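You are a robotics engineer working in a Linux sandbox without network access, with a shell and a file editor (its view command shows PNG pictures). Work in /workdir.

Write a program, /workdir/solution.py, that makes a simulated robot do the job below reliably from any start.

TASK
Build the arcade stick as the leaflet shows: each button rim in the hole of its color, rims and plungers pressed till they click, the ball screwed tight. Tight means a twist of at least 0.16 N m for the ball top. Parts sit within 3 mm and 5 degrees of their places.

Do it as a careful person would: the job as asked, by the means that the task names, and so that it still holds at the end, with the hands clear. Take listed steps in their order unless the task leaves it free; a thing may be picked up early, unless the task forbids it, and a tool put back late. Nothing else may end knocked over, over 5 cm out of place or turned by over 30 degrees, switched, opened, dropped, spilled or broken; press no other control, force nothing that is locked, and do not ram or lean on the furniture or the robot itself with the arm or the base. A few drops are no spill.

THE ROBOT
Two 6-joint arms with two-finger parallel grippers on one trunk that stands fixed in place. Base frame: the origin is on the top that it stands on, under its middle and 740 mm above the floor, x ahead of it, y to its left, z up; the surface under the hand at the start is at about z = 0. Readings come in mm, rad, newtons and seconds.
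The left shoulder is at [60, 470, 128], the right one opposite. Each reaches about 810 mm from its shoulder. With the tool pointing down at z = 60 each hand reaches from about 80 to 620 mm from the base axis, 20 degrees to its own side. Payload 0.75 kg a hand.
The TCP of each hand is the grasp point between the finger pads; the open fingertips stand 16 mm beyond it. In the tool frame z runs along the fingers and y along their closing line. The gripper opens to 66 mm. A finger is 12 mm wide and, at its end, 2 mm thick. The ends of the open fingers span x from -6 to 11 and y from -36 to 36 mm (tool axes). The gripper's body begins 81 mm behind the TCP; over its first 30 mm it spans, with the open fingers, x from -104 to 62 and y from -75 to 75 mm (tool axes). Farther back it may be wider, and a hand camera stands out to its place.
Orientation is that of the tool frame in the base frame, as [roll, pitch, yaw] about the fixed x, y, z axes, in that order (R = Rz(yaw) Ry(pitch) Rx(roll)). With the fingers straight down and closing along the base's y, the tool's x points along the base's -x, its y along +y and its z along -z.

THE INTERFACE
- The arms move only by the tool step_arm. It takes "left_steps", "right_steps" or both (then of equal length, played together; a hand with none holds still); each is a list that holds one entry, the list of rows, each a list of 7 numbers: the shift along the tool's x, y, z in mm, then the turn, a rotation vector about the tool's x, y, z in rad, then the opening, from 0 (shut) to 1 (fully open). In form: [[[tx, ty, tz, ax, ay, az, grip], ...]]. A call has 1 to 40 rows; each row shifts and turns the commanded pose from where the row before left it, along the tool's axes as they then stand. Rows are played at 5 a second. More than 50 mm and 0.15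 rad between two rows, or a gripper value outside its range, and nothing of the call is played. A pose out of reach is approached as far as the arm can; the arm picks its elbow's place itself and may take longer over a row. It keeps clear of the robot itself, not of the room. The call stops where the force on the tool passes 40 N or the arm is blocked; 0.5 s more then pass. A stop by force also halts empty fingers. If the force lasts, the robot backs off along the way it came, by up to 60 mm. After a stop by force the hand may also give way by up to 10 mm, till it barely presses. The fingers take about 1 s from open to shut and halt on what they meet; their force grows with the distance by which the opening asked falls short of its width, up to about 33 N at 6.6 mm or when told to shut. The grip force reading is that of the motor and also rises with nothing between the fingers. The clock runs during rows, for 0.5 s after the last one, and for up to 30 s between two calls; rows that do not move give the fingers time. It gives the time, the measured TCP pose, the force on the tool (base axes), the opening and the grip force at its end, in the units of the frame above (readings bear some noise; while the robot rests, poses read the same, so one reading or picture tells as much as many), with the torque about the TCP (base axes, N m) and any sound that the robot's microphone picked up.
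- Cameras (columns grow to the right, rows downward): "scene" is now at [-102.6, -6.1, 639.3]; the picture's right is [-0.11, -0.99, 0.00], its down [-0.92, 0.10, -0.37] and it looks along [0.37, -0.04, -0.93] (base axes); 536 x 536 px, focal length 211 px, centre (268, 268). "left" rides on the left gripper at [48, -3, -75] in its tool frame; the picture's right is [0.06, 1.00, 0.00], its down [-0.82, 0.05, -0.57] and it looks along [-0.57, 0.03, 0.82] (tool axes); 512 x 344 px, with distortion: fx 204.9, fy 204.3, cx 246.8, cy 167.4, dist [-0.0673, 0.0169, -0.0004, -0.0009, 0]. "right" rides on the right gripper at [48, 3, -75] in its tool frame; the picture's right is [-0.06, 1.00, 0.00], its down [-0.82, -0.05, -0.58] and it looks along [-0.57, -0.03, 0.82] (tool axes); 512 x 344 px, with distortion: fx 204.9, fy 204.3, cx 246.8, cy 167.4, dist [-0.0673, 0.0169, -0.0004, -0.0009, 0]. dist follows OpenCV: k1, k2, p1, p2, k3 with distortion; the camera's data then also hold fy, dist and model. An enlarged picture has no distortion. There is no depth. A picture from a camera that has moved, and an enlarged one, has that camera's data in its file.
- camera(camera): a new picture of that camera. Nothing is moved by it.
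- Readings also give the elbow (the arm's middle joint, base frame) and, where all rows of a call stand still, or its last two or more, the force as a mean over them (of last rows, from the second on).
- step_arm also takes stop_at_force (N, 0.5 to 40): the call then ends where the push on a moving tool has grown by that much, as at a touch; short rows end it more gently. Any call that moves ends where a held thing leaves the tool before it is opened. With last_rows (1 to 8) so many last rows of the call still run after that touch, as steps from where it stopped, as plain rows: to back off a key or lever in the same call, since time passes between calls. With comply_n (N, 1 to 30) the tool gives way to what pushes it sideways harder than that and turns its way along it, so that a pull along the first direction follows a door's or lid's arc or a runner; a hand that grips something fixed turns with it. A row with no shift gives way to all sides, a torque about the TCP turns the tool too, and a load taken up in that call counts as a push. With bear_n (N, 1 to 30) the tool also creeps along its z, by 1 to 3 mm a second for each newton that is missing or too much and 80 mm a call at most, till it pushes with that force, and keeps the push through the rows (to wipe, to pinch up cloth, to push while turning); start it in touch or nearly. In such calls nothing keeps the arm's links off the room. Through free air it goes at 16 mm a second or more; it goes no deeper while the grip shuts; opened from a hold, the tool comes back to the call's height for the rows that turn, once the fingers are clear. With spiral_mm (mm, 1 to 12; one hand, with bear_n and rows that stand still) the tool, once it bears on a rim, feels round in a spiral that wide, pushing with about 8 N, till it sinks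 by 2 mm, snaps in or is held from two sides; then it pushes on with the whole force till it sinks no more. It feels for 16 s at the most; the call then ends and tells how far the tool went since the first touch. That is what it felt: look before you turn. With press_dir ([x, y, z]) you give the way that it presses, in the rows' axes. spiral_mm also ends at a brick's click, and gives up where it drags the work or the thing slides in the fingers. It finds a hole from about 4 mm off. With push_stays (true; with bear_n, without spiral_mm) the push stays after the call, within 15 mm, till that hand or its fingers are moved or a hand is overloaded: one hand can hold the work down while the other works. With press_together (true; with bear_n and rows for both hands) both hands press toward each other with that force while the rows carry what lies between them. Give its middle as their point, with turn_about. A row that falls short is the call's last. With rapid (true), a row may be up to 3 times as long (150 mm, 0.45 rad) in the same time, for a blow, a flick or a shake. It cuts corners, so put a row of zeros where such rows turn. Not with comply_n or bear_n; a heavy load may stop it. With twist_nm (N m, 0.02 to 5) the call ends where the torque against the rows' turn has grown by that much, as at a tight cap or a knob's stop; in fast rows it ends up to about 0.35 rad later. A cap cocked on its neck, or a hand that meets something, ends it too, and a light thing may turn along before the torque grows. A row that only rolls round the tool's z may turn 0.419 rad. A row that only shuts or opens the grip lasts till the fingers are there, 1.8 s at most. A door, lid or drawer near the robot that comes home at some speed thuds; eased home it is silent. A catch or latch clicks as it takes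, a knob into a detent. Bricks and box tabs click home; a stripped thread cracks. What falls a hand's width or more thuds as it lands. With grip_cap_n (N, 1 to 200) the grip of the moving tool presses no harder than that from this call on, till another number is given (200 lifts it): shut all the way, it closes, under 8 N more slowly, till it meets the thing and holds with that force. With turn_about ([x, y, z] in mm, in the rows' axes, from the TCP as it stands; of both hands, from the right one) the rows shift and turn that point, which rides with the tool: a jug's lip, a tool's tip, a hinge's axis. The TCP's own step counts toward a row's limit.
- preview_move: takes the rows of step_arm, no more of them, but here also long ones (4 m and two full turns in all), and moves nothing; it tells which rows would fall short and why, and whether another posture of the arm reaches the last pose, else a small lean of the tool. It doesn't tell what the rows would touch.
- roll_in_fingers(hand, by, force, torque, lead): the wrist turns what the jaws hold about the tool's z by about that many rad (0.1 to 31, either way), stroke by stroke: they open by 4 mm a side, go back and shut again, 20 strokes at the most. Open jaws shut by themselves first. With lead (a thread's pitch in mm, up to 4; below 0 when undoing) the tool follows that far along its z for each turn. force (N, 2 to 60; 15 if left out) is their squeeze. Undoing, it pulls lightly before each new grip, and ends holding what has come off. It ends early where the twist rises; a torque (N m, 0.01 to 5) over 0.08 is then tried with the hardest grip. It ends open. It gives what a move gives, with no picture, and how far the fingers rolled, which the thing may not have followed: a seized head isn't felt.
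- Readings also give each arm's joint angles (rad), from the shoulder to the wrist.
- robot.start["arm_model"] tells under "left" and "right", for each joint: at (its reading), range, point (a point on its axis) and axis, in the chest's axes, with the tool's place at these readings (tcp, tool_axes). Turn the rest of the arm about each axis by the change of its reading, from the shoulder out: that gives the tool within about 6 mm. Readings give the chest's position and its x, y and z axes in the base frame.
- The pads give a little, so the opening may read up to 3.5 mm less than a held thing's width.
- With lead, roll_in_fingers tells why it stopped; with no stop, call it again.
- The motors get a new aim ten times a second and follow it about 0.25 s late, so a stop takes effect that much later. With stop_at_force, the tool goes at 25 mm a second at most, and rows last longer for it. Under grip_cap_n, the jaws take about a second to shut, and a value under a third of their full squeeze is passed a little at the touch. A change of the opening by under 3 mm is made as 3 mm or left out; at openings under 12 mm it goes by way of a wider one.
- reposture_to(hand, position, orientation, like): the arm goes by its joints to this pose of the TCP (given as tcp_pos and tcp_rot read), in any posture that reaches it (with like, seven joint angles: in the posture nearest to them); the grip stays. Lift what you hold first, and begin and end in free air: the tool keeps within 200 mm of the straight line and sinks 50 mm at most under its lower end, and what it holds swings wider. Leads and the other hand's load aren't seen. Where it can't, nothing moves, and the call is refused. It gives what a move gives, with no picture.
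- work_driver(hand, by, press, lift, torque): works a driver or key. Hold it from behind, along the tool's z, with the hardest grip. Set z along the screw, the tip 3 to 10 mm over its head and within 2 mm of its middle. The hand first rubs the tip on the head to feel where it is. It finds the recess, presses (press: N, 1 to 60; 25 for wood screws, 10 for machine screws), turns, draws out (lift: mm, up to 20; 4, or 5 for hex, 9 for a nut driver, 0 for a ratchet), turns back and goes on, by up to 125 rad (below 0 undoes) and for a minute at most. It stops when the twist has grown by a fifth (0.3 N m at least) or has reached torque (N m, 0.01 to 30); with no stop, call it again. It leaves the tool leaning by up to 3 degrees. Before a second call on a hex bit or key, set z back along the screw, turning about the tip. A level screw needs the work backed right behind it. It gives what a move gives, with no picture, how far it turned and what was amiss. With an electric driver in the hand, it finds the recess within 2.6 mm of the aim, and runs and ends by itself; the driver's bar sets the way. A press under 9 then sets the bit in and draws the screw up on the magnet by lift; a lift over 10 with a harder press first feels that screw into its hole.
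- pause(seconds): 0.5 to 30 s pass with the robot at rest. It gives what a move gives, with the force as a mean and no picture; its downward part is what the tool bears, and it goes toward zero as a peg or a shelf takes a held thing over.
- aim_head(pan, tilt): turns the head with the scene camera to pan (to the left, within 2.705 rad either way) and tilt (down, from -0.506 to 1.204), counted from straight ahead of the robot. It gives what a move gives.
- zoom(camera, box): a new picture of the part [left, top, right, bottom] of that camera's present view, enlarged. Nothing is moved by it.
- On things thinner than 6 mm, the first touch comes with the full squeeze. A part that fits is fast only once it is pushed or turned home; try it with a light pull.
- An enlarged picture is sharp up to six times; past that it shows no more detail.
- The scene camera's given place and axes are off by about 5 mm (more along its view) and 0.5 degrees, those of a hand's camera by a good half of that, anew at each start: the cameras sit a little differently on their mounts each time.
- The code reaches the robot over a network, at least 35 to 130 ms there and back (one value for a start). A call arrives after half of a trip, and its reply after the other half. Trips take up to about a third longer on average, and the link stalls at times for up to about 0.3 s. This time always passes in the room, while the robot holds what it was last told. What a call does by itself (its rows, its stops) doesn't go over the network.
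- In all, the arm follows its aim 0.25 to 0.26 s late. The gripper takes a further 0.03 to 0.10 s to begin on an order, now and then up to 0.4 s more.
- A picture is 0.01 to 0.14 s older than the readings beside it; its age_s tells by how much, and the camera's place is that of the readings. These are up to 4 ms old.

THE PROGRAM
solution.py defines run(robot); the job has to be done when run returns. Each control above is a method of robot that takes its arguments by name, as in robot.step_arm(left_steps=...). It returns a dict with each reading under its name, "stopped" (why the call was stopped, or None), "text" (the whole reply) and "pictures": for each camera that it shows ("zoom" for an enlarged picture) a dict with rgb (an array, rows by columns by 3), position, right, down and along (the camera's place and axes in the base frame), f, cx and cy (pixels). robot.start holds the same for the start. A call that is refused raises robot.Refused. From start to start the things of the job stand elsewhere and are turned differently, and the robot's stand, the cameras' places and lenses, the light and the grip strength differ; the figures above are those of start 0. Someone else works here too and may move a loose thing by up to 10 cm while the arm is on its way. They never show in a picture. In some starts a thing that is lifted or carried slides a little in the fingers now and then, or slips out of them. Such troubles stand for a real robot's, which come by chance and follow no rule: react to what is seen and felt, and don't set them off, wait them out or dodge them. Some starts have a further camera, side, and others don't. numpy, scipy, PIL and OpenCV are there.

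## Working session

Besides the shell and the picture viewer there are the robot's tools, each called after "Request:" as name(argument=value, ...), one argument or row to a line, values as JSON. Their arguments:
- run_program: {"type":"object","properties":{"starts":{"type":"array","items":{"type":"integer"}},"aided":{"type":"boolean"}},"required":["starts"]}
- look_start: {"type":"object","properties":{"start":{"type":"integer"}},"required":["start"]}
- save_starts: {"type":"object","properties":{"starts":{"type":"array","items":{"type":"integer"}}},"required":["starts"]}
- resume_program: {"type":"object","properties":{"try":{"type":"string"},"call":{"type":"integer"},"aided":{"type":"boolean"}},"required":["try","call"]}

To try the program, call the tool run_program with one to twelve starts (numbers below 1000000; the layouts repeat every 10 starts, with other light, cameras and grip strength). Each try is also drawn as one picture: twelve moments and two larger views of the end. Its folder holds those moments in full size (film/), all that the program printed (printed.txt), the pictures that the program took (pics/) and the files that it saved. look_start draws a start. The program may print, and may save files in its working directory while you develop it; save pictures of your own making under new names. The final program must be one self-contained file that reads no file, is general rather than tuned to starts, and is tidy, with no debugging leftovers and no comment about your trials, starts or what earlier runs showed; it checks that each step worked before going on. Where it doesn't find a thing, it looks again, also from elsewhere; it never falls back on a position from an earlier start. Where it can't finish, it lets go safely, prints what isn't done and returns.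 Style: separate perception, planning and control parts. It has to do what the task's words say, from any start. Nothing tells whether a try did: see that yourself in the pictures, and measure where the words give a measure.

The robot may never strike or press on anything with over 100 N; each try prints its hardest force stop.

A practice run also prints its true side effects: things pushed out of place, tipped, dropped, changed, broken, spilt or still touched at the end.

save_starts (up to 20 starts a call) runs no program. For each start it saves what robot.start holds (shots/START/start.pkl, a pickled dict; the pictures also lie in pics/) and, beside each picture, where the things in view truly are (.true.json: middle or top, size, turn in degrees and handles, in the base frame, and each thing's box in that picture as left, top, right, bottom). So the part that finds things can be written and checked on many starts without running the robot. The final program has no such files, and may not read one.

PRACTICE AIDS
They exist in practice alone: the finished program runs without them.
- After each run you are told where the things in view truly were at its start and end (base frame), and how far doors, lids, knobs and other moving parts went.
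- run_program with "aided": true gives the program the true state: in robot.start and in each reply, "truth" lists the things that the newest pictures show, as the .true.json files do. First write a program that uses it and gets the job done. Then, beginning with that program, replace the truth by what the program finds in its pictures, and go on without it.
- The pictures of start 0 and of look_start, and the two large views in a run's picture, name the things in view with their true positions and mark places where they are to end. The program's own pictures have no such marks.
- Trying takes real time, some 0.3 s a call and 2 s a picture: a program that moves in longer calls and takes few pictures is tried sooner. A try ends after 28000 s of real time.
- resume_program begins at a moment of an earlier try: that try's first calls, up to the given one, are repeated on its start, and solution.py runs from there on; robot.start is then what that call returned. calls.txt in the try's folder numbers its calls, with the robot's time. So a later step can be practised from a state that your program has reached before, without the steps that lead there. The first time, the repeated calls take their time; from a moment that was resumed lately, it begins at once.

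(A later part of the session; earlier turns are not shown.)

```bash
cd /workdir && cat src/r_job.py src/z_run.py
```

```text
class Job:
    """Works through the steps of the leaflet."""

    # Where a part is tried if it does not go in: off the aim along the hand's view, and sideways.
    TRIES = ((0, 0), (-1.3, 0), (1.3, 0), (0, 1.2), (0, -1.2))

    def __init__(self, robot):
        self.robot = robot
        self.scout = Scout(robot)
        self.last_seen = np.array([250.0, 0.0, 0.0])
        self.placed_by = None   # the hand that has put the present part in its place, still loose
        self.snaps = 0          # how many had been heard before that
        self.presses = 0        # how often the part has been pressed since

    @property
    def bench(self):
        return self.scout.bench

    def hand_of(self, arm):
        return self.scout.hands[self.scout.arms.index(arm)]

    def planner(self, without=None):
        return Planner(self.scout.arms, self.bench, without)

    def choose(self, step):
        """The best first move among the parts that would do for a step."""
        if step.kind in self.bench.missing():
            self.scout.hunt(step.kind, self.last_seen)
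        parts = [part for part in self.bench.loose if part.kind is step.kind]
        if not parts:
            raise Stuck(f"no {step.kind.name} was found that a hand can use")
        for spare in (SPARE, 7):
            moves = [self.planner(part).next_move(part, step, spare) for part in parts]
            if any(moves):
                return min(filter(None, moves), key=lambda move: move.cost)
        self.bench.loose = [part for part in self.bench.loose if part not in parts]
        self.bench.useless += parts
        raise Trouble(f"no hand can bring the {step.kind.name} to its place")

    def pick(self, hand, move):
        """Looks at a part from close by, and takes it; False if it lies otherwise than planned."""
        part, kind = move.part, move.part.kind
        hand.gap = min(opening_for(kind, move.spare), hand.SPAN)
        self.scout.travel(hand, hand.arm.over(move.pick, HOVER))
        hand.approach(move.pick, [HOVER - 12])
        view = hand.look_at(part.middle, kind.radius + 18)
        seen = recognize(view, [kind], part.middle, self.bench.level_under(part.middle), part)
        self.bench.loose.remove(part)
        self.last_seen = part.middle
        if seen is None or seen.kind is not kind:
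            raise Trouble(f"the {kind.name} is not where it was")
        if kind.either_way and seen.frame[:3, 2] @ part.frame[:3, 2] < 0:
            seen = seen.flipped()
        if (np.linalg.norm(seen.middle - part.middle) > 12
                or seen.frame[:3, 2] @ part.frame[:3, 2] < 0.95):
            self.bench.add(seen)
            return False
        spin = turn_onto(part.frame[:3, 2], seen.frame[:3, 2])
        grip = pose(seen.middle - spin @ part.middle, spin) @ move.pick
        hand.approach(grip, (26, 14, 6, 0))
        hand.set_gap(0)
        if not hand.holds(kind):
            raise Trouble(f"the fingers missed the {kind.name}")
        frame = inverse(hand.tool) @ seen.frame
        hand.held = Part(kind, along_axis(frame[:3, 3] * [1, 0, 1], frame[:3, 2] * [1, 0, 1]))
        hand.rise(HOVER)
        return True

    def see_held(self, hand):
        """Measures how the part sits in the fingers."""
        kind, tool, load = hand.held.kind, hand.tool, hand.load
        if hand.width < 2 * kind.radius - 7:
            raise Trouble(f"the {kind.name} slipped out")
        view = hand.look_at(load.middle, kind.radius + 12)
        x, y, z = tool[:3, :3].T
        fits = []
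        for slid in (1, 2.5, 5):
            freedom = freedom_of(load, [2 * slid * x, 0.8 * y, 1.5 * slid * z],
                                 [0.05 * slid * y] * (kind is not BALL), apply(tool, PINCH))
            fits.append(fit_part(view, load, freedom, 1 + 3 * slid))
            if fits[-1][1] > 0.8:
                break
        part, share = max(fits, key=lambda fit: fit[1])
        if share > 0.55:
            hand.held = Part(kind, inverse(tool) @ part.frame)
        return share > 0.55

    def see_placed(self, hand, step):
        """The case, and how high above its seat the step's part is seen in it, if at all."""
        view, case = self.scout.see_case(hand, self.bench.seated(step, 10).middle, 50)
        guess = self.bench.seated(step, step.drop / 2, case)
        part, share = fit_part(view, guess, freedom_of(guess, np.diag([0.4, 0.4, 4]), [], UP), 5)
        height = apply(inverse(case), part.frame[:3, 3])[2] - step.seat[2]
        return case, height if share > 0.5 else None

    def line_up(self, hand, step, near, off):
        """Brings the held part down to just over its place; gives the pose that would seat it."""
        side = unit(near[:3, 1] * [1, 1, 0])
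        shift = pose(off[0] * np.cross(side, UP) + off[1] * side)
        for heights in ((16, 8), (4, 1.5)):
            if not self.see_held(hand):
                raise Trouble(f"the {step.kind.name} is not seen well in the fingers")
            mouth = self.bench.seated(step, step.entry).frame[:3, 3]
            _, case = self.scout.see_case(hand, mouth, 60)
            entry = shift @ hand.carrying(self.bench.seated(step, step.entry, case), near)
            if entry[:3, 2] @ near[:3, 2] < 0.96:
                raise Trouble(f"the {step.kind.name} has tipped in the fingers")
            hand.approach(entry, heights)
        return raised(entry, -step.entry)

    def insert(self, hand, step, move):
        """Leads the held part into its place, as far as it goes with little force."""
        hover = step.entry - step.drop + 42
        self.scout.travel(hand, hand.arm.over(move.place, hover))
        for off in self.TRIES:
            hand.approach(move.place, [hover - 14])
            seat = self.line_up(hand, step, move.place, off)
            if step.kind is BALL:
                if hand.sink(seat, 4) < step.drop + 1.3:
                    return
            elif hand.sink(raised(seat, step.entry - 7), 10) < 2:
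                hand.sink(raised(seat, step.drop), 6, stride=max(3, (step.entry - 7) / 6))
                return
            hand.relax()
            hand.rise(move.place[2, 3] + hover - hand.tool[2, 3])
            hand.anchor()
        raise Trouble(f"the {step.kind.name} does not go into its place")

    def release(self, hand, spare):
        part = hand.load
        hand.set_gap(opening_for(part.kind, spare))
        hand.held = None
        self.last_seen = part.middle
        hand.rise(HOVER)
        return part

    def set_down(self, hand, move):
        self.scout.travel(hand, hand.arm.over(move.place, HOVER))
        self.see_held(hand)
        tool = hand.carrying(move.goal, move.place)
        hand.approach(tool, (36, 20, 10, 4))
        hand.sink(raised(tool, -8), 3.5)
        self.bench.add(self.release(hand, SPARE))

    def place(self, step):
        """Makes one move with a part for the step: into its place, or to a stop on the way."""
        move = self.choose(step)
        hand = self.hand_of(move.arm)
        if not self.pick(hand, move):
            return
        if not move.final:
            return self.set_down(hand, move)
        self.snaps, self.presses = self.scout.snaps, 0
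        self.insert(hand, step, move)
        self.placed_by = hand
        if step.kind is BALL:
            hand.held = None
        else:
            self.release(hand, 8)

    def gone(self, step):
        self.placed_by = None
        return Trouble(f"the {step.kind.name} is not in its place")

    def press(self, step):
        """Presses with the fingertips on a part that sits in its place, till it clicks."""
        gap = 0 if step.kind.band else 2 * step.kind.radius - 7.5
        top = self.bench.seated(step, step.kind.height).frame[:3, 3]
        last = self.placed_by
        arm, tool = self.planner().fingertip_press(top, gap, last.arm, last.tool)
        if arm is None:
            raise Stuck(f"the fingertips do not reach the {step.kind.name}")
        hand = self.hand_of(arm)
        hand.gap = gap
        self.scout.travel(hand, hand.arm.over(tool, 38))
        hand.approach(tool, [26])
        _, case = self.scout.see_case(hand, top, 55)
        tool = pose(self.bench.seated(step, step.kind.height, case).frame[:3, 3] - top) @ tool
        hand.approach(tool, (14, 8, 4))
        met = hand.sink(raised(tool, -8), 2.5, stride=3) > 2
        if met and self.scout.snaps == self.snaps:
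            hand.push(5 * int(np.clip(self.presses, 1, 3)))
            self.presses += 1
        hand.relax()
        hand.rise(40)
        if self.scout.snaps == self.snaps:
            raise Trouble(f"the {step.kind.name} did not click") if met else self.gone(step)

    def check_on_shaft(self, step):
        """Makes sure that a part lies around the shaft: with a second look, if need be."""
        hand = self.placed_by
        near = np.linalg.norm(hand.tool[:2, 3] - self.bench.seated(step).middle[:2]) < 60
        if not near or self.see_placed(hand, step)[1] is None:
            if self.see_placed(self.go_over_shaft(), step)[1] is None:
                raise self.gone(step)

    def go_over_shaft(self):
        arm, tool = self.planner().ball_grip(self.bench.seated(STEPS[-1], STEPS[-1].drop))
        if arm is None:
            raise Stuck("no hand gets over the shaft")
        hand = self.placed_by = self.hand_of(arm)
        hand.gap = opening_for(BALL, 12)
        self.scout.travel(hand, hand.arm.over(tool, HOVER))
        hand.approach(tool, [24])
        return hand

    def grip_ball(self, hand, step):
        """From above, takes hold of the ball on the shaft; tells if it is seen to be high up."""
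        hand.anchor()
        case, height = self.see_placed(hand, step)
        ball = self.bench.seated(step, step.drop / 2 if height is None else height, case)
        axes = turn_onto(hand.tool[:3, 2], -case[:3, 2]) @ hand.tool[:3, :3]
        centre = apply(ball.frame, UP * BALL_CENTRE)
        hand.approach(pose(centre - axes @ BALL_GRIP, axes), (12, 5, 0))
        hand.set_gap(0)
        if not hand.holds(BALL):
            raise self.gone(step) if height is None else Trouble("the fingers missed the ball")
        return height is not None and height > 3.5

    def screw(self, step):
        """Turns the ball down its thread stroke by stroke, and then tight."""
        hand, gap = self.placed_by, opening_for(BALL, 12)
        if hand.gap > 0 or not hand.holds(BALL):
            hand = self.go_over_shaft()
            self.grip_ball(hand, step)
        low, high = self.planner().roll_range(hand.arm, hand.tool, gap)
        for _ in range(int(75 / max(high - low, 1))):
            stopped = not hand.roll(high - hand.wrist, 0.2, twist_nm=0.12)
            hand.set_gap(gap)
            hand.roll(low - hand.wrist)
            hand.rise(24)
            high_up = self.grip_ball(hand, step)
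            if stopped and not high_up and hand.tighten():
                hand.set_gap(gap, relax=False)
                hand.rise(30)
                return
        raise Trouble("the ball does not get tight")

    def secure(self, step):
        """Makes a part fast that is in its place, and sure of that."""
        if step.kind is BALL:
            self.screw(step)
        elif step.where == "on the shaft":
            self.check_on_shaft(step)
        elif self.scout.snaps == self.snaps:
            self.press(step)

    def free_hands(self):
        """Takes the hands up from what they touch."""
        for hand in self.scout.hands:
            hand.play([hand.command] * 2)
            if hand.held and hand.width < 2 * hand.held.kind.radius - 7:
                self.last_seen, hand.held = hand.load.middle, None
            if not hand.held and hand.gap < hand.width - 2:
                hand.set_gap(hand.width + 12)
            if hand.tool[2, 3] < 135:
                hand.relax()
                hand.rise(min(150 - hand.tool[2, 3], HOVER))

    def put_down_all(self):
        for hand in filter(lambda hand: hand.held, self.scout.hands):
            move = self.planner().putting_down(hand.arm, hand.held, hand.tool)
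            if move is None:
                raise Stuck(f"there is no place to put the {hand.held.kind.name} down")
            self.set_down(hand, move)

    def do(self, step):
        trouble = None
        for _ in range(14):
            try:
                if trouble:
                    self.free_hands()
                    if isinstance(trouble, CaseLost):
                        self.scout.refind_case()
                    self.put_down_all()
                    trouble = None
                if not self.placed_by:
                    self.place(step)
                if self.placed_by:
                    self.secure(step)
                    self.bench.done.append(step)
                    self.placed_by = None
                    return
            except (Trouble, self.robot.Refused) as error:
                trouble = error
                print(f"{step}: {trouble}")
        raise Stuck("too many tries")

    def work(self):
        for tries_left in (3, 2, 1, 0):
            try:
                self.scout.get_bearings()
                self.scout.survey()
                break
            except (Trouble, self.robot.Refused) as trouble:
                print(f"Looking around: {trouble}")
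                if not tries_left:
                    raise Stuck("the table could not be surveyed") from trouble
        for step in STEPS:
            self.do(step)
            print(f"{step}: done")

    def leave(self):
        """Lets go of all, and takes the hands away from the work."""
        for act in (self.free_hands, self.put_down_all, self.scout.clear_view):
            with suppress(Trouble, Stuck, self.robot.Refused):
                act()


def run(robot):
    job = Job(robot)
    try:
        job.work()
    except Stuck as reason:
        done = job.bench.done if job.bench else []
        print(f"Stopped: {reason}.  Not done:")
        print("\n".join(f"  {step}" for step in STEPS if step not in done))
    job.leave()
```

```bash
cd /workdir && cat src/e_find.py src/f_bench.py
```

```text
LABELS = [*TINTS, "table", "black", "hidden"]
# The inside of a rim may look red or black, so those colors come last.
SEARCH_ORDER = [*(color for color in TINTS if color != "red"), "red", "black"]


def chroma(hue, sat):
    return sat * np.exp(1j * np.radians(hue))


def label_pixels(view):
    """For each pixel, which of the LABELS it looks like.  Shade deepens the table's color."""
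    hue, sat, val = hue_sat_val(cv2.GaussianBlur(view.rgb, (0, 0), 0.7))
    tint = chroma(hue, sat)
    wood = (view.hidden == 0) & (val > 0.25) & (hue_gap(hue, 36) < 12) & (abs(sat - 0.52) < 0.26)
    table, light = chroma(36, 0.57), 0.65
    if wood.mean() > 0.1:
        table, light = chroma(np.median(hue[wood]), np.median(sat[wood])), np.median(val[wood])
    shaded = table * (1 + 0.7 * ramp(val / light, 1, 0.4))
    misses = [abs(tint - chroma(*own)) for own in TINTS.values()]
    labels = np.argmin([*misses, np.minimum(abs(tint - table), abs(tint - shaded))], axis=0)
    grey = labels == LABELS.index("white")
    labels[val < np.where(grey, 0.5, 0.3) * light] = LABELS.index("black")
    labels[view.hidden > 0] = LABELS.index("hidden")
    return labels


def disk(radius):
    return cv2.getStructuringElement(cv2.MORPH_ELLIPSE, (2 * max(round(radius), 1) + 1,) * 2)


def centre_of(hull):
    moments = cv2.moments(hull)
    return np.array([moments["m10"], moments["m01"]]) / max(moments["m00"], 1e-9)


def patches(view, labels, color, scale):
    """Convex outlines of the patches of one color, at about so many pixels to the mm."""
    mask = (labels == LABELS.index(color)).astype(np.uint8)
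    mask = cv2.morphologyEx(mask, cv2.MORPH_OPEN, disk(0.6 * scale))
    if color == "black":   # with the grey band of a plunger, and its glints
        grey = (labels == LABELS.index("white")).astype(np.uint8)
        _, pieces, sizes, _ = cv2.connectedComponentsWithStats(grey)
        small = sizes[:, cv2.CC_STAT_AREA] < (12 * scale) ** 2
        mask |= cv2.dilate(mask, disk(4.5 * scale)) & grey & small[pieces]
    mask = cv2.morphologyEx(mask, cv2.MORPH_CLOSE, disk(3 * scale))
    contours, _ = cv2.findContours(mask, cv2.RETR_EXTERNAL, cv2.CHAIN_APPROX_SIMPLE)
    hulls = [cv2.convexHull(contour)[:, 0].astype(np.float32) + 0.5 for contour in contours]
    return [hull for hull in hulls if cv2.contourArea(hull) > (7 * scale) ** 2]


def overlap(hull, other):
    common = cv2.intersectConvexConvex(hull, other)[0]
    return common / (cv2.contourArea(hull) + cv2.contourArea(other) - common)


def stances(kind, level):
    """The ways in which a part may rest on a level: upright first, then the others."""
    axes = [UP]
    if kind not in (COVER, BALL):
        slope = 0.23 if kind in RIMS.values() else 0.0
        axes += [heading(yaw) + UP * slope for yaw in np.arange(16) * np.pi / 8]
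        axes += [] if kind.either_way else [-UP]
    frames = [along_axis(np.zeros(3), axis) for axis in axes]
    return [Part(kind, pose(UP * (level - apply(frame, kind.points)[:, 2].min())) @ frame)
            for frame in frames]


def freedom_of(part, shifts, turns, pivot):
    """Changes of a part's pose: these shifts, and these turns about the pivot."""
    arm = part.frame[:3, 3] - pivot
    return np.array([*(np.r_[shift, 0, 0, 0] for shift in shifts),
                     *(np.r_[np.cross(spin, arm), spin] for spin in turns)])


def freedom_at_rest(part, shift):
    """The likely changes of the pose of a part that rests on something."""
    axis = part.frame[:3, 2]
    rise = 12.0 if part.kind is COVER else 2.5
    turns = [0.2 * UP, 0.05 * across(axis)[0]] if abs(axis[2]) < 0.95 else []
    return freedom_of(part, np.diag([shift, shift, rise]), turns, part.middle)


def band_contrast(view, part):
    """How much more clearly a plunger's grey band shows at its foot than at its top."""
    eye = apply(inverse(part.frame), view.camera[:3, 3])
    ring = circle(part.kind.radius, 0)
    ring = ring[unit(ring) @ unit(eye - part.kind.middle) > 0.25]
    if len(ring) < 5:
        return 0.0
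    band, top = part.kind.band, part.kind.height
    heights = np.array([band, band + 4.5, top - band - 4.5, top - band])
    pixels = view.project(apply(part.frame, ring + heights[:, None, None] * UP))
    shades = np.log(view.sample(pixels)[..., 2] + 20)
    sign = 1 if part.kind is BLACK else -1
    return sign * float(np.median(shades[0] - shades[1]) - np.median(shades[3] - shades[2]))


def right_way_up(view, part):
    """The part, turned end for end where its band or its sameness asks for that."""
    rise = part.frame[2, 2]
    if part.kind.either_way:
        return part.flipped() if rise < -0.5 else part
    if part.kind.band and band_contrast(view, part) + 0.12 * rise < 0:
        return part.flipped()
    return part


def true_color(view, part):
    """A rim, as the one of its size whose hue it has."""
    if part.kind not in RIMS.values():
        return part
    inside = (view.mask(view.silhouette(part.points)) > 0) & (view.hidden == 0)
    hue, sat, val = (channel[inside] for channel in hue_sat_val(view.rgb))
    mean = np.degrees(np.angle(np.sum(chroma(hue, sat) * val ** 2)))
    alike = [kind for kind in RIMS.values() if kind.radius == part.kind.radius]
    return Part(min(alike, key=lambda kind: hue_gap(mean, TINTS[kind.color][0])), part.frame)


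def is_hollow(view, part):
    """Whether a part looks much darker in its middle than around that."""
    pixel, scale = view.project(part.middle), view.scale(part.middle)
    rings = pixel + scale * np.array([circle(r, 0)[:, :2] for r in (3, 6, 14, 15.5)])
    shades = view.sample(rings).max(axis=2)
    return np.median(shades[:2]) < 0.7 * np.median(shades[2:])


def identify(view, hull, kinds, level):
    """The part that explains a patch best, and a score of up to 1."""
    guesses = []
    for kind in kinds:
        for part in stances(kind, level):
            shift = view.on_level(centre_of(hull), part.middle[2])[0] - part.middle
            guess = Part(kind, pose(shift) @ part.frame)
            guesses.append((overlap(view.silhouette(guess.points), hull), guess))
    results, best = [(None, 0.0)], max(match for match, _ in guesses)
    for match, guess in guesses:
        rise = guess.frame[2, 2]
        if match > 0.3 and (match > 0.75 * best or abs(rise) > 0.95):
            part, share = fit_part(view, guess, freedom_at_rest(guess, 5), 7)
            match = overlap(view.silhouette(part.points), hull)
            floating = not -7 < part.middle[2] - guess.middle[2] < (20 if part.kind is COVER else 7)
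            odd = floating or part.kind is BALL and is_hollow(view, part)
            score = 0.65 * share + 0.3 * match + 0.05 * (rise > 0.95) - 0.3 * odd
            results.append((true_color(view, right_way_up(view, part)), score))
    return max(results, key=lambda result: result[1])


def recognize(view, kinds, point, level, hunch=None):
    """The part of one of these kinds, all of one color, that lies at the point; or None.

    A hunch is a part that is likely to be there: its edges alone can bear it out."""
    scale, pixel = view.scale(point), tuple(view.project(point).tolist())
    hulls = patches(view, label_pixels(view), kinds[0].color, scale)
    hulls = [hull for hull in hulls if cv2.pointPolygonTest(hull, pixel, True) > -10 * scale]
    part, score = None, 0.0
    if hulls:
        part, score = identify(view, max(hulls, key=cv2.contourArea), kinds, level)
    if hunch:
        hunch, share = fit_part(view, hunch, freedom_at_rest(hunch, 5), 8)
        if share > max(score + 0.05, 0.85):
            return right_way_up(view, hunch)
    return part if score > 0.66 else None


BARRED = 1000.0


class Heights:
    """How high things stand on the table, on a grid."""

    CELL, CORNER, SHAPE = 2.0, np.array([-250.0, -800.0]), (525, 800)

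    def __init__(self):
        self.map = np.zeros(self.SHAPE, np.float32)
        self.grown = {}

    @classmethod
    def cells(cls, points):
        return (np.asarray(points)[..., :2] - cls.CORNER) / cls.CELL

    @classmethod
    def places(cls):
        rows, cols = np.indices(cls.SHAPE)
        return np.stack([cls.CORNER[0] + cls.CELL * rows, cls.CORNER[1] + cls.CELL * cols,
                         0.0 * rows], -1)

    def add(self, points, height=None):
        """Adds a convex thing by points on it."""
        corners = cv2.convexHull(np.round(8 * self.cells(points)[:, ::-1]).astype(np.int32))
        layer = np.zeros_like(self.map)
        cv2.fillConvexPoly(layer, corners, float(height or np.max(points[:, 2])), shift=3)
        np.maximum(self.map, layer, out=self.map)

    def around(self, margin):
        """The map with all things made wider by the margin."""
        steps = round(margin / self.CELL)
        if steps == 0:
            return self.map
        if steps not in self.grown:
            shape = cv2.MORPH_RECT if steps % 5 in (2, 4) else cv2.MORPH_CROSS
            self.grown[steps] = cv2.dilate(self.around((steps - 1) * self.CELL),
                                           cv2.getStructuringElement(shape, (3, 3)))
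        return self.grown[steps]

    def gaps(self, points, margin):
        """How far the points are above the widened things."""
        cells = np.clip(np.round(self.cells(points)).astype(int), 0, np.array(self.SHAPE) - 1)
        return points[..., 2] - self.around(margin)[cells[..., 0], cells[..., 1]]

    def crowding(self, tools, local, margins):
        """A cost of these poses for points of the tool: BARRED within the first of the margins
        (sideways, upward), less within the others."""
        points = local @ tools[:, :3, :3].transpose(0, 2, 1) + tools[:, None, :3, 3]
        return sum(cost * (self.gaps(points, side).min(axis=1) < above)
                   for cost, (side, above) in zip((BARRED, 4, 1), margins))


PLACES = Heights.places()


def case_corners(case, grow=0.0):
    x, y = CASE_HALF + grow
    return apply(case, [(-x, -y, 0), (-x, y, 0), (x, y, 0), (x, -y, 0)])


def leaflet_slices(frame, half):
    """The wedge as a stair of flat slices that encloses it."""
    back, top = LEAFLET_TOP / 18
    return [apply(frame, [(x, y, top * (k + 1)) for x in (back * k, LEAFLET_DEPTH)
                          for y in (-half, half)]) for k in range(18)]


def find_leaflet(evidence):
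    """The leaflet's frame: it covers its own width of table, with bare table before and beside."""
    offsets = Heights.CELL * (np.indices((281, 281)).transpose(1, 2, 0) - 140)
    best = (-np.inf, None)
    for yaw in np.radians(np.arange(-30, 31)):
        x, y = np.moveaxis(offsets @ turn(UP * yaw)[:2, :2], -1, 0)
        under = (x > 0) & (x < 60) & (abs(y) < LEAFLET_HALF)
        around = (x > -20) & (x < 60) & (abs(y) < LEAFLET_HALF + 20) & ~under
        kernel = around / around.sum() - under / under.sum()
        scores = cv2.filter2D(evidence, -1, kernel.astype(np.float32))
        at = np.unravel_index(np.argmax(scores), scores.shape)
        best = max(best, (scores[at], pose(PLACES[at], turn(UP * yaw))), key=lambda fit: fit[0])
    return best[1] if best[0] > 1.0 else None


class Bench:
    """What is known of the table and the things on it."""

    def __init__(self, case):
        self.case, self.leaflet = case, None
        self.loose, self.done = [], []
        self.useless = []   # things that look like parts, but that no hand can use
        self.bare = np.zeros(Heights.SHAPE, bool)
        self.covered = np.zeros(Heights.SHAPE, bool)

    def seated(self, step, above=0.0, case=None):
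        case = self.case if case is None else case
        return Part(step.kind, along_axis(apply(case, step.seat + UP * above), case[:3, 2]))

    def move_case(self, case):
        self.case = pose([*case[:2, 3], CASE_TOP], turn(UP * azimuth(case[:3, 0])))

    def parts(self):
        return self.loose + self.useless + [self.seated(step) for step in self.done]

    def missing(self):
        """The kinds of which the steps need more than are known."""
        return [kind for kind in KINDS if sum(step.kind is kind for step in STEPS)
                > sum(each.kind is kind for each in self.loose + self.done)]

    def add(self, part):
        self.loose = [other for other in self.loose
                      if np.linalg.norm(other.middle - part.middle) > 14] + [part]
        self.covered &= np.linalg.norm(PLACES - part.middle * [1, 1, 0], axis=-1) > (
            part.kind.radius + 9)

    def on_case(self, points):
        return np.all(np.abs(apply(inverse(self.case), points)[..., :2]) < CASE_HALF, axis=-1)

    def level_under(self, point):
        return CASE_TOP if self.on_case(point) else 0.0

    def is_bare(self, points):
        """Whether the table has been seen all around these points."""
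        rows, cols = np.round(Heights.cells(points)).astype(int).T
        return cv2.erode(self.bare.astype(np.uint8), disk(8))[rows, cols] > 0

    def room(self, feet=(), without=None, guess=True):
        """The heights of all known things, the robot's own pole and arm bases among them.

        Till the leaflet is found, the guess is a wider one that stands right behind the case."""
        room, corners = Heights(), case_corners(self.case, 2)
        things = [corners, apply(self.case, SHAFT + circle(5, SHAFT_TOP + 1)), circle(60, 700),
                  *(foot + circle(105, 200) for foot in feet),
                  *(part.points for part in self.parts() if part is not without)]
        if self.leaflet is not None:
            things += leaflet_slices(self.leaflet, LEAFLET_HALF + 4)
        elif guess:
            things += leaflet_slices(pose([corners[:, 0].max(), 0, 0]), LEAFLET_HALF + 70)
        for points in things:
            room.add(points)
        return room

    def clutter(self):
        """Things of unknown shape: where the table was looked at and never seen."""
        clutter = Heights()
        unknown = (self.covered & ~self.bare).astype(np.uint8)
        clutter.map[cv2.morphologyEx(unknown, cv2.MORPH_OPEN, disk(3)) > 0] = 40
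        return clutter

    def free_spots(self):
        """Places with bare table all around, on a coarse grid."""
        free = self.bare & (self.room().map == 0)
        space = Heights.CELL * cv2.distanceTransform(free.astype(np.uint8), cv2.DIST_L2, 3)
        return PLACES[::20, ::20][space[::20, ::20] > 40]

    def known_pixels(self, view, with_case):
        known = np.zeros_like(view.hidden)
        things = [part.points for part in self.parts()]
        if with_case:
            corners = case_corners(self.case)
            things.append(np.linspace(corners, np.roll(corners, 1, axis=0), 12).reshape(-1, 3))
            things[-1] = np.vstack([things[-1], things[-1] * [1, 1, 0]])
        for points in things:
            known |= view.mask(view.silhouette(points), 3)
        return known

    def take_in(self, view, labels):
        """Notes where a view shows bare table, and where something that is not known."""
        pixels = view.project(PLACES)
        seen = view.sees(pixels) & (np.linalg.norm(PLACES - view.camera[:3, 3], axis=-1) < 430)
        table = view.sample(pixels, (labels == LABELS.index("table")).astype(np.float32)) > 0.9
        known = view.sample(pixels, self.known_pixels(view, True)) > 0
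        self.bare |= seen & table & ~known
        self.covered |= seen & ~table & ~known

    def place_leaflet(self):
        self.leaflet = find_leaflet(np.where(self.bare, 1, -1.0 * self.covered).astype(np.float32))

    def suspects(self, view, labels, color):
        """Where patches of this color lie on the table that may be parts not yet known."""
        known = self.known_pixels(view, True)
        table = labels == LABELS.index("table")
        for hull in patches(view, labels, color, 0.8):
            point = view.on_level(centre_of(hull), 12)[0]
            scale = view.scale(point)
            inside = view.mask(hull)
            around = (view.mask(hull, 14 * scale) > inside) & (view.hidden == 0)
            if (np.linalg.norm(point - view.camera[:3, 3]) < 400 and point[2] < view.camera[2, 3]
                    and 9 < np.sqrt(cv2.contourArea(hull)) / scale < 52
                    and view.sees(np.vstack([hull + 2, hull - 2])).all()
                    and known[inside > 0].mean() < 0.5 and table[around].mean() > 0.25):
                yield point
```

```bash
cd /workdir && cat src/c_view.py src/d_outline.py
```

```text
# ----------------------------------------------------------------------------------------------
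# Perception
# ----------------------------------------------------------------------------------------------

class View:
    """A picture, its lens, and the best known pose of its camera."""

    def __init__(self, picture):
        self.rgb = np.asarray(picture["rgb"])[..., :3].astype(np.float32)
        self.size = np.array(self.rgb.shape[1::-1])
        self.focal = np.array([picture["f"], picture.get("fy") or picture["f"]], float)
        self.centre = np.array([picture["cx"], picture["cy"]], float)
        self.lens = np.array(picture["dist"], float) if "dist" in picture else np.zeros(5)
        axes = np.column_stack([picture[k] for k in ("right", "down", "along")])
        self.camera = pose(picture["position"], Rotation.from_matrix(axes).as_matrix())
        self.hidden = np.zeros(self.rgb.shape[:2], np.uint8)
        self.steps = {}

    def edges(self, blur):
        if blur not in self.steps:
            self.steps[blur] = Edges(self, blur)
        return self.steps[blur]

    def silhouette(self, points):
        return cv2.convexHull(self.project(points).astype(np.float32))[:, 0]

    def mask(self, hull, grow=0):
        """The pixels in a convex outline, made wider by so many."""
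        mask = np.zeros_like(self.hidden)
        corners = np.round(np.clip(hull, -3e4, 3e4) - 0.5).astype(np.int32)
        cv2.fillConvexPoly(mask, corners, 1)
        return cv2.polylines(mask, [corners], True, 1, 2 * int(grow) + 1)

    def project(self, points):
        """Pixels of the points; those behind or far beside the camera land off the picture."""
        local = apply(inverse(self.camera), points)
        xy = local[..., :2] / np.maximum(local[..., 2:], 1e-3)
        x, y = np.moveaxis(np.clip(xy, -2.5, 2.5), -1, 0)
        k1, k2, p1, p2 = self.lens[:4]
        rr = x * x + y * y
        grow = 1 + k1 * rr + k2 * rr * rr
        xy = np.stack([x * grow + 2 * p1 * x * y + p2 * (rr + 2 * x * x),
                       y * grow + p1 * (rr + 2 * y * y) + 2 * p2 * x * y], -1)
        return self.centre + self.focal * xy

    def rays(self, pixels):
        """Directions in the world in which the pixels look."""
        xy = (np.asarray(pixels, float).reshape(-1, 1, 2) - self.centre) / self.focal
        xy = cv2.undistortPointsIter(xy, np.eye(3), self.lens, None, None, (3, 20, 1e-7))[:, 0]
        return np.column_stack([xy, np.ones(len(xy))]) @ self.camera[:3, :3].T

    def on_level(self, pixels, height):
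        rays = self.rays(pixels)
        return self.camera[:3, 3] + rays * ((height - self.camera[2, 3]) / rays[:, 2:])

    def shows(self, pixels, border=1):
        return np.all((pixels > border) & (pixels < self.size - border), axis=-1)

    def sees(self, pixels):
        """Which pixels lie in the picture and off the fingers."""
        cols, rows = np.moveaxis(np.clip(pixels, 0, self.size - 1).astype(int), -1, 0)
        return self.shows(pixels) & (self.hidden[rows, cols] == 0)

    def sample(self, pixels, image=None):
        grid = (pixels - 0.5).astype(np.float32)
        return cv2.remap(self.rgb if image is None else image, grid, None, cv2.INTER_LINEAR,
                         borderMode=cv2.BORDER_REPLICATE)

    def scale(self, point):
        """Pixels to the mm at a point."""
        return self.focal[0] / max(apply(inverse(self.camera), point)[2], 1.0)


def box_around(view, points):
    """The part of the view that shows these points: of its shape, and a sixth of it at least."""
    if points is None:
        return [0, 0, *view.size.tolist()]
    pixels = np.clip(view.project(points), 0, view.size)
    low, high = pixels.min(axis=0), pixels.max(axis=0)
    size = view.size * np.clip(np.max((high - low) / view.size), 1 / 6, 1)
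    corner = np.clip((low + high - size) / 2, 0, view.size - size)
    return np.round(np.r_[corner, corner + size]).astype(int).tolist()


def hue_sat_val(rgb):
    return cv2.split(cv2.cvtColor(rgb.astype(np.float32) / 255, cv2.COLOR_RGB2HSV))


def ramp(x, low, high):
    return np.clip((x - low) / (high - low), 0, 1)


def hue_gap(hue, other):
    return np.abs((hue - other + 180) % 360 - 180)


def ring_kernel(inner, outer):
    span = np.arange(-int(outer) - 1, int(outer) + 2)
    radius = np.hypot(*np.meshgrid(span, span))
    kernel = ramp(radius, inner - 0.5, inner + 0.5) * ramp(radius, outer + 0.5, outer - 0.5)
    return (kernel / kernel.sum()).astype(np.float32)


def search_case(view, middle, reach, yaws):
    """Coarse pose of the case from its colored rings, and how many rings speak for it."""
    cell, pad = 2.0, 75
    count = int(reach / cell) + pad
    xs, ys = np.meshgrid(*[middle[i] + cell * np.arange(-count, count + 1) for i in (0, 1)])
    pixels = view.project(np.stack([xs, ys, np.full_like(xs, CASE_TOP)], -1))
    hue, sat, val = hue_sat_val(view.sample(pixels) * view.shows(pixels)[..., None])
    votes = {}
    for name in HOLES:
        member = ramp(hue_gap(hue, TINTS[name][0]), 30, 12)
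        member *= ramp(sat, 0.1, 0.3) * ramp(val, 0.15, 0.35)
        radius = 19 if name in SMALL else 22
        ring = cv2.filter2D(member, -1, ring_kernel((radius - 6) / cell, (radius - 1) / cell))
        around = cv2.filter2D(member, -1, ring_kernel((radius + 1) / cell, (radius + 6) / cell))
        votes[name] = np.maximum(ring - around, 0)
    best, side = (-1.0, None), 2 * (count - pad) + 1
    for yaw in yaws:
        axes, total = turn(UP * yaw), 0
        for name, xy in HOLES.items():
            col, row = pad + np.round(axes[:2, :2] @ xy / cell).astype(int)
            total = total + votes[name][row:row + side, col:col + side]
        row, col = np.unravel_index(np.argmax(total), total.shape)
        if total[row, col] > best[0]:
            at = row + pad, col + pad
            best = float(total[row, col]), pose([xs[at], ys[at], CASE_TOP], axes)
    return best[1], best[0]


def peak_of(scores):
    """For each row, the place of its highest score, to a fraction of a step."""
    rows = np.arange(len(scores))
    at = np.clip(np.argmax(scores, axis=1), 1, scores.shape[1] - 2)
    before, top, after = (scores[rows, at + k] for k in (-1, 0, 1))
    inside = (top >= before) & (top >= after)
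    bend = np.minimum(before - 2 * top + after, -1e-9)
    return at + np.clip(0.5 * (before - after) / bend, -0.5, 0.5), np.where(inside, top, -np.inf)


INSIDE = np.array([1.0, 1.5, 2.0])   # this far inside a circle's line, its color is looked at


def trace_circles(view, case, slack):
    """Pixels on the printed white circles near where they should be, with each one's circle."""
    step = 0.1
    white = view.rgb.min(axis=2)
    found, owners = [], []
    for middle, radius, width, color in CIRCLES:
        spokes = circle(1, 0, int(radius * 2.5))
        flank = int((width / 2 + 1.3) / step)
        reach = int(slack / step) + flank + 8
        offsets = step * np.arange(-reach, reach + 1)
        origin = np.r_[middle, 0]
        pixels = view.project(apply(case, origin + spokes[:, None] * (radius + offsets)[:, None]))
        seen = view.shows(pixels).all(axis=1)
        if seen.sum() < 5:
            continue
        profile = view.sample(pixels[seen], white)
        line = cv2.blur(profile, (int(width / step) | 1, 1))[:, flank + 8:-flank - 8]
        ground = cv2.blur(profile, (11, 1))
        sides = np.maximum(ground[:, 8:-2 * flank - 8], ground[:, 2 * flank + 8:-8])
        at, _ = peak_of(line)
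        index = np.arange(len(at)), np.round(at).astype(int)
        good = (line - sides)[index] > np.maximum(10, 0.15 * line[index])
        good &= (at > 1) & (at < line.shape[1] - 2)
        radii = radius + offsets[flank + 8] + step * at[:, None] - [0, *(width / 2 + INSIDE)]
        pixels = view.project(apply(case, origin + spokes[seen, None] * radii[..., None]))
        hue = hue_sat_val(view.sample(pixels[:, 1:]).mean(axis=1, keepdims=True))[0][:, 0]
        good &= hue_gap(hue, TINTS[color][0]) < 30
        found.append(pixels[good, 0])
        owners.append(np.tile(np.r_[middle, radius], (good.sum(), 1)))
    if not found:
        return np.zeros((0, 2)), np.zeros((0, 3))
    return np.concatenate(found), np.concatenate(owners)


def count_in_sight(view, case):
    """How many points trace_circles would find if only the fingers were in the way."""
    return sum(view.sees(view.project(apply(case, np.r_[xy, 0] + circle(r, 0, int(r * 2.5))))).sum()
               for xy, r, _, _ in CIRCLES)


def circle_misses(camera, rays, owners):
    """How far off their circles these rays of a camera meet the top, in the case's frame."""
    along = rays @ camera[:3, :3].T
    hits = camera[:2, 3] - along[:, :2] * (camera[2, 3] / along[:, 2:])
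    return np.linalg.norm(hits - owners[:, :2], axis=1) - owners[:, 2]


def fit_case(view, guess, spread, slacks):
    """The case's pose as the view sees it, and the number of points that lie on its circles.

    Spread tells by how much the guess is likely to be shifted and turned about the camera."""
    eye, spread = view.camera[:3, 3], np.array(spread)
    case, change, fitting = guess, np.zeros(6), 0
    grain = max(0.06, 0.15 / view.scale(guess[:3, 3]))

    def moved(change):
        return pose(eye + change[:3], turn(change[3:])) @ pose(-eye) @ guess

    for slack in slacks:
        pixels, owners = trace_circles(view, case, slack)
        if len(pixels) < 18:
            return guess, 0
        rays = view.rays(pixels) @ view.camera[:3, :3]

        def misses(change):
            return circle_misses(inverse(moved(change)) @ view.camera, rays, owners)

        soft = max(slack / 5, 1.5 * grain)
        change = robust_fit(misses, change, spread, soft, 3 * grain)
        case = moved(change)
        fitting = int(np.sum(np.abs(misses(change)) < 3.5 * grain))
    return case, fitting


def robust_fit(misses, start, spread, soft, noise, rounds=6):
    """Least squares that heeds misses beyond soft ever less; spread is a prior around zero."""
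    x = np.array(start, float)
    for _ in range(rounds):
        now = misses(x)
        slopes = np.column_stack([(misses(x + 1e-3 * step) - now) / 1e-3
                                  for step in np.diag(spread)])
        weighted = slopes.T / (1 + (now / soft) ** 2) / noise ** 2
        x -= spread * np.linalg.solve(weighted @ slopes + np.eye(len(x)),
                                      weighted @ now + x / spread)
    return x


def hull_of(view, frame, piece):
    """Corners of a convex piece's silhouette: in the part's frame, and in pixels."""
    points = np.concatenate([circle(r, h) for r, h in piece])
    pixels = view.project(apply(frame, points))
    order = cv2.convexHull(pixels.astype(np.float32), returnPoints=False)[:, 0]
    return points[order], pixels[order]


def within(hull, pixels, margin=0.0):
    contour = hull.astype(np.float32)
    return np.array([cv2.pointPolygonTest(contour, (float(u), float(v)), True) > margin
                     for u, v in pixels], bool)


def along_loop(points, pixels, count):
    """Evenly spaced points on a closed line, with the line's normals in the picture."""
    points, pixels = np.vstack([points, points[:1]]), np.vstack([pixels, pixels[:1]])
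    sides = np.diff(pixels, axis=0)
    lengths = np.maximum(np.linalg.norm(sides, axis=1), 1e-9)
    run = np.r_[0, np.cumsum(lengths)]
    stations = (np.arange(count) + 0.5) * run[-1] / count
    side = np.searchsorted(run, stations) - 1
    share = ((stations - run[side]) / lengths[side])[:, None]
    return (points[side] * (1 - share) + points[side + 1] * share,
            sides[side][:, ::-1] * [1, -1] / lengths[side, None])


def outline(view, kind, frame):
    """Points of the part (in its own frame) on the edges that the view should show; normals."""
    hulls = [hull_of(view, frame, piece) for piece in kind.pieces]
    points, normals = [], []
    for k, (corners, pixels) in enumerate(hulls):
        spots, sides = along_loop(corners, pixels, 72)
        keep = np.ones(len(spots), bool)
        for _, other in hulls[:k] + hulls[k + 1:]:
            keep &= ~within(other, view.project(apply(frame, spots)))
        points.append(spots[keep])
        normals.append(sides[keep])
    eye = apply(inverse(frame), view.camera[:3, 3])
    for radius, height, face in kind.creases:
        ring = circle(radius, height)
        spots, sides = along_loop(ring, view.project(apply(frame, ring)), 36)
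        facing = np.column_stack([face[0] * spots[:, :2] / radius, np.full(len(spots), face[1])])
        sight = eye - spots
        keep = np.sum(facing * sight, axis=1) > 0.2 * np.linalg.norm(sight, axis=1)
        points.append(spots[keep])
        normals.append(sides[keep])
    points, normals = np.concatenate(points), np.concatenate(normals)
    keep = view.sees(view.project(apply(frame, points)))
    return points[keep], normals[keep]


OFFSETS = np.arange(-70, 71) * 0.05


class Edges:
    """The color steps in a view."""

    def __init__(self, view, blur):
        self.view = view
        smooth = cv2.GaussianBlur(16 * np.sqrt(view.rgb + 8), (0, 0), blur)
        self.du = cv2.Sobel(smooth, cv2.CV_32F, 1, 0) * (blur / 8)
        self.dv = cv2.Sobel(smooth, cv2.CV_32F, 0, 1) * (blur / 8)

    def strength(self, pixels, normals):
        """How strongly the color steps across, and not along, a line with these normals."""
        du, dv = self.view.sample(pixels, self.du), self.view.sample(pixels, self.dv)
        nu, nv = normals[:, 0, None, None], normals[:, 1, None, None]
        step = np.linalg.norm(du * nu + dv * nv, axis=-1)
        step -= np.linalg.norm(du * nv - dv * nu, axis=-1)
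        return np.maximum(step, 0) * self.view.shows(pixels)

    def best_shift(self, pixels, normals, reach):
        """The shift in the picture that lays most of these edge points on edges."""
        span = np.linspace(-reach, reach, 2 * int(min(reach, 22)) + 1)
        shifts = np.stack(np.meshgrid(span, span), -1).reshape(-1, 2)
        steps = self.strength(pixels[:, None] + shifts, normals)
        score = np.mean(steps / (steps + 4), axis=0)
        score *= 1 - 0.1 * np.sum(shifts ** 2, axis=1) / reach ** 2
        return shifts[np.argmax(score)]

    def crossings(self, pixels, normals, scale):
        """For each point, how clear an edge (0 to 1) crosses its normal at each of the OFFSETS."""
        lines = pixels[:, None] + normals[:, None] * scale * OFFSETS[:, None]
        steps = self.strength(lines, normals)
        return (steps >= maximum_filter1d(steps, 5)) * ramp(steps, 0.5, 1.5) * steps / (steps + 1.5)


def edge_slopes(view, frame, points, normals, freedom):
    """How many mm each row of freedom moves each edge point along its normal."""
    pixels = view.project(apply(frame, points))
    moves = [view.project(apply(nudge(frame, 1e-3 * row), points)) - pixels for row in freedom]
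    return np.sum(np.array(moves) * normals, axis=2).T / (1e-3 * view.scale(frame[:3, 3]))


def best_match(crossings, slopes, start, widths):
    """The change of the pose that lays most edge points on edges, and the share that it lays.

    Many changes are tried, ever closer around the best so far, with ever less tolerance."""
    dice, best = np.random.default_rng(0), start[None]
    step = OFFSETS[1] - OFFSETS[0]
    for width in widths:
        tolerance = max(0.6 * width, 0.3)
        bump = -(np.arange(-tolerance, tolerance + 0.01, step) / tolerance) ** 2
        table = grey_dilation(crossings, structure=bump[None])
        stiffness = slopes.T @ slopes * len(start) / (len(slopes) * width ** 2) + np.eye(len(start))
        tries = dice.multivariate_normal(0 * start, np.linalg.inv(stiffness), 900)
        tries = np.vstack([best, best[dice.integers(len(best), size=len(tries))] + tries])
        at = np.round(((tries - start) @ slopes.T - OFFSETS[0]) / step).astype(int)
        hits = table[np.arange(len(table)), np.clip(at, 0, len(OFFSETS) - 1)]
        order = np.argsort(0.004 * np.sum(tries ** 2, axis=1) - hits.mean(axis=1))
        best = tries[order[:20]]
    return best.mean(axis=0), float(np.mean(hits[order[0]] > 0.15))


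def fit_part(view, part, freedom, reach):
    """Moves a part till its edges lie on those in the view.

    Each row of freedom is a likely change of its pose; reach is how far off it may be, in mm.
    Gives the moved part and the share of its edge points that found their edge."""
    change, share, scale = np.zeros(len(freedom)), 0.0, view.scale(part.middle)
    for widths in (None, (1.3, 0.8, 0.5, 0.3), (0.8, 0.45, 0.25, 0.12, 0.06)):
        frame = nudge(part.frame, change @ freedom)
        points, normals = outline(view, part.kind, frame)
        if len(points) < 15:
            return part, 0.0
        pixels = view.project(apply(frame, points))
        slopes = edge_slopes(view, frame, points, normals, freedom)
        if widths:
            crossings = view.edges(1).crossings(pixels, normals, scale)
            change, share = best_match(crossings, slopes, change, widths)
        else:
            rough = view.edges(max(1, round(reach * scale / 22)))
            shifts = normals @ rough.best_shift(pixels, normals, reach * scale) / scale
            change = np.linalg.solve(slopes.T @ slopes + 8 * np.eye(len(change)), slopes.T @ shifts)
    return Part(part.kind, nudge(part.frame, change @ freedom)), share
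```

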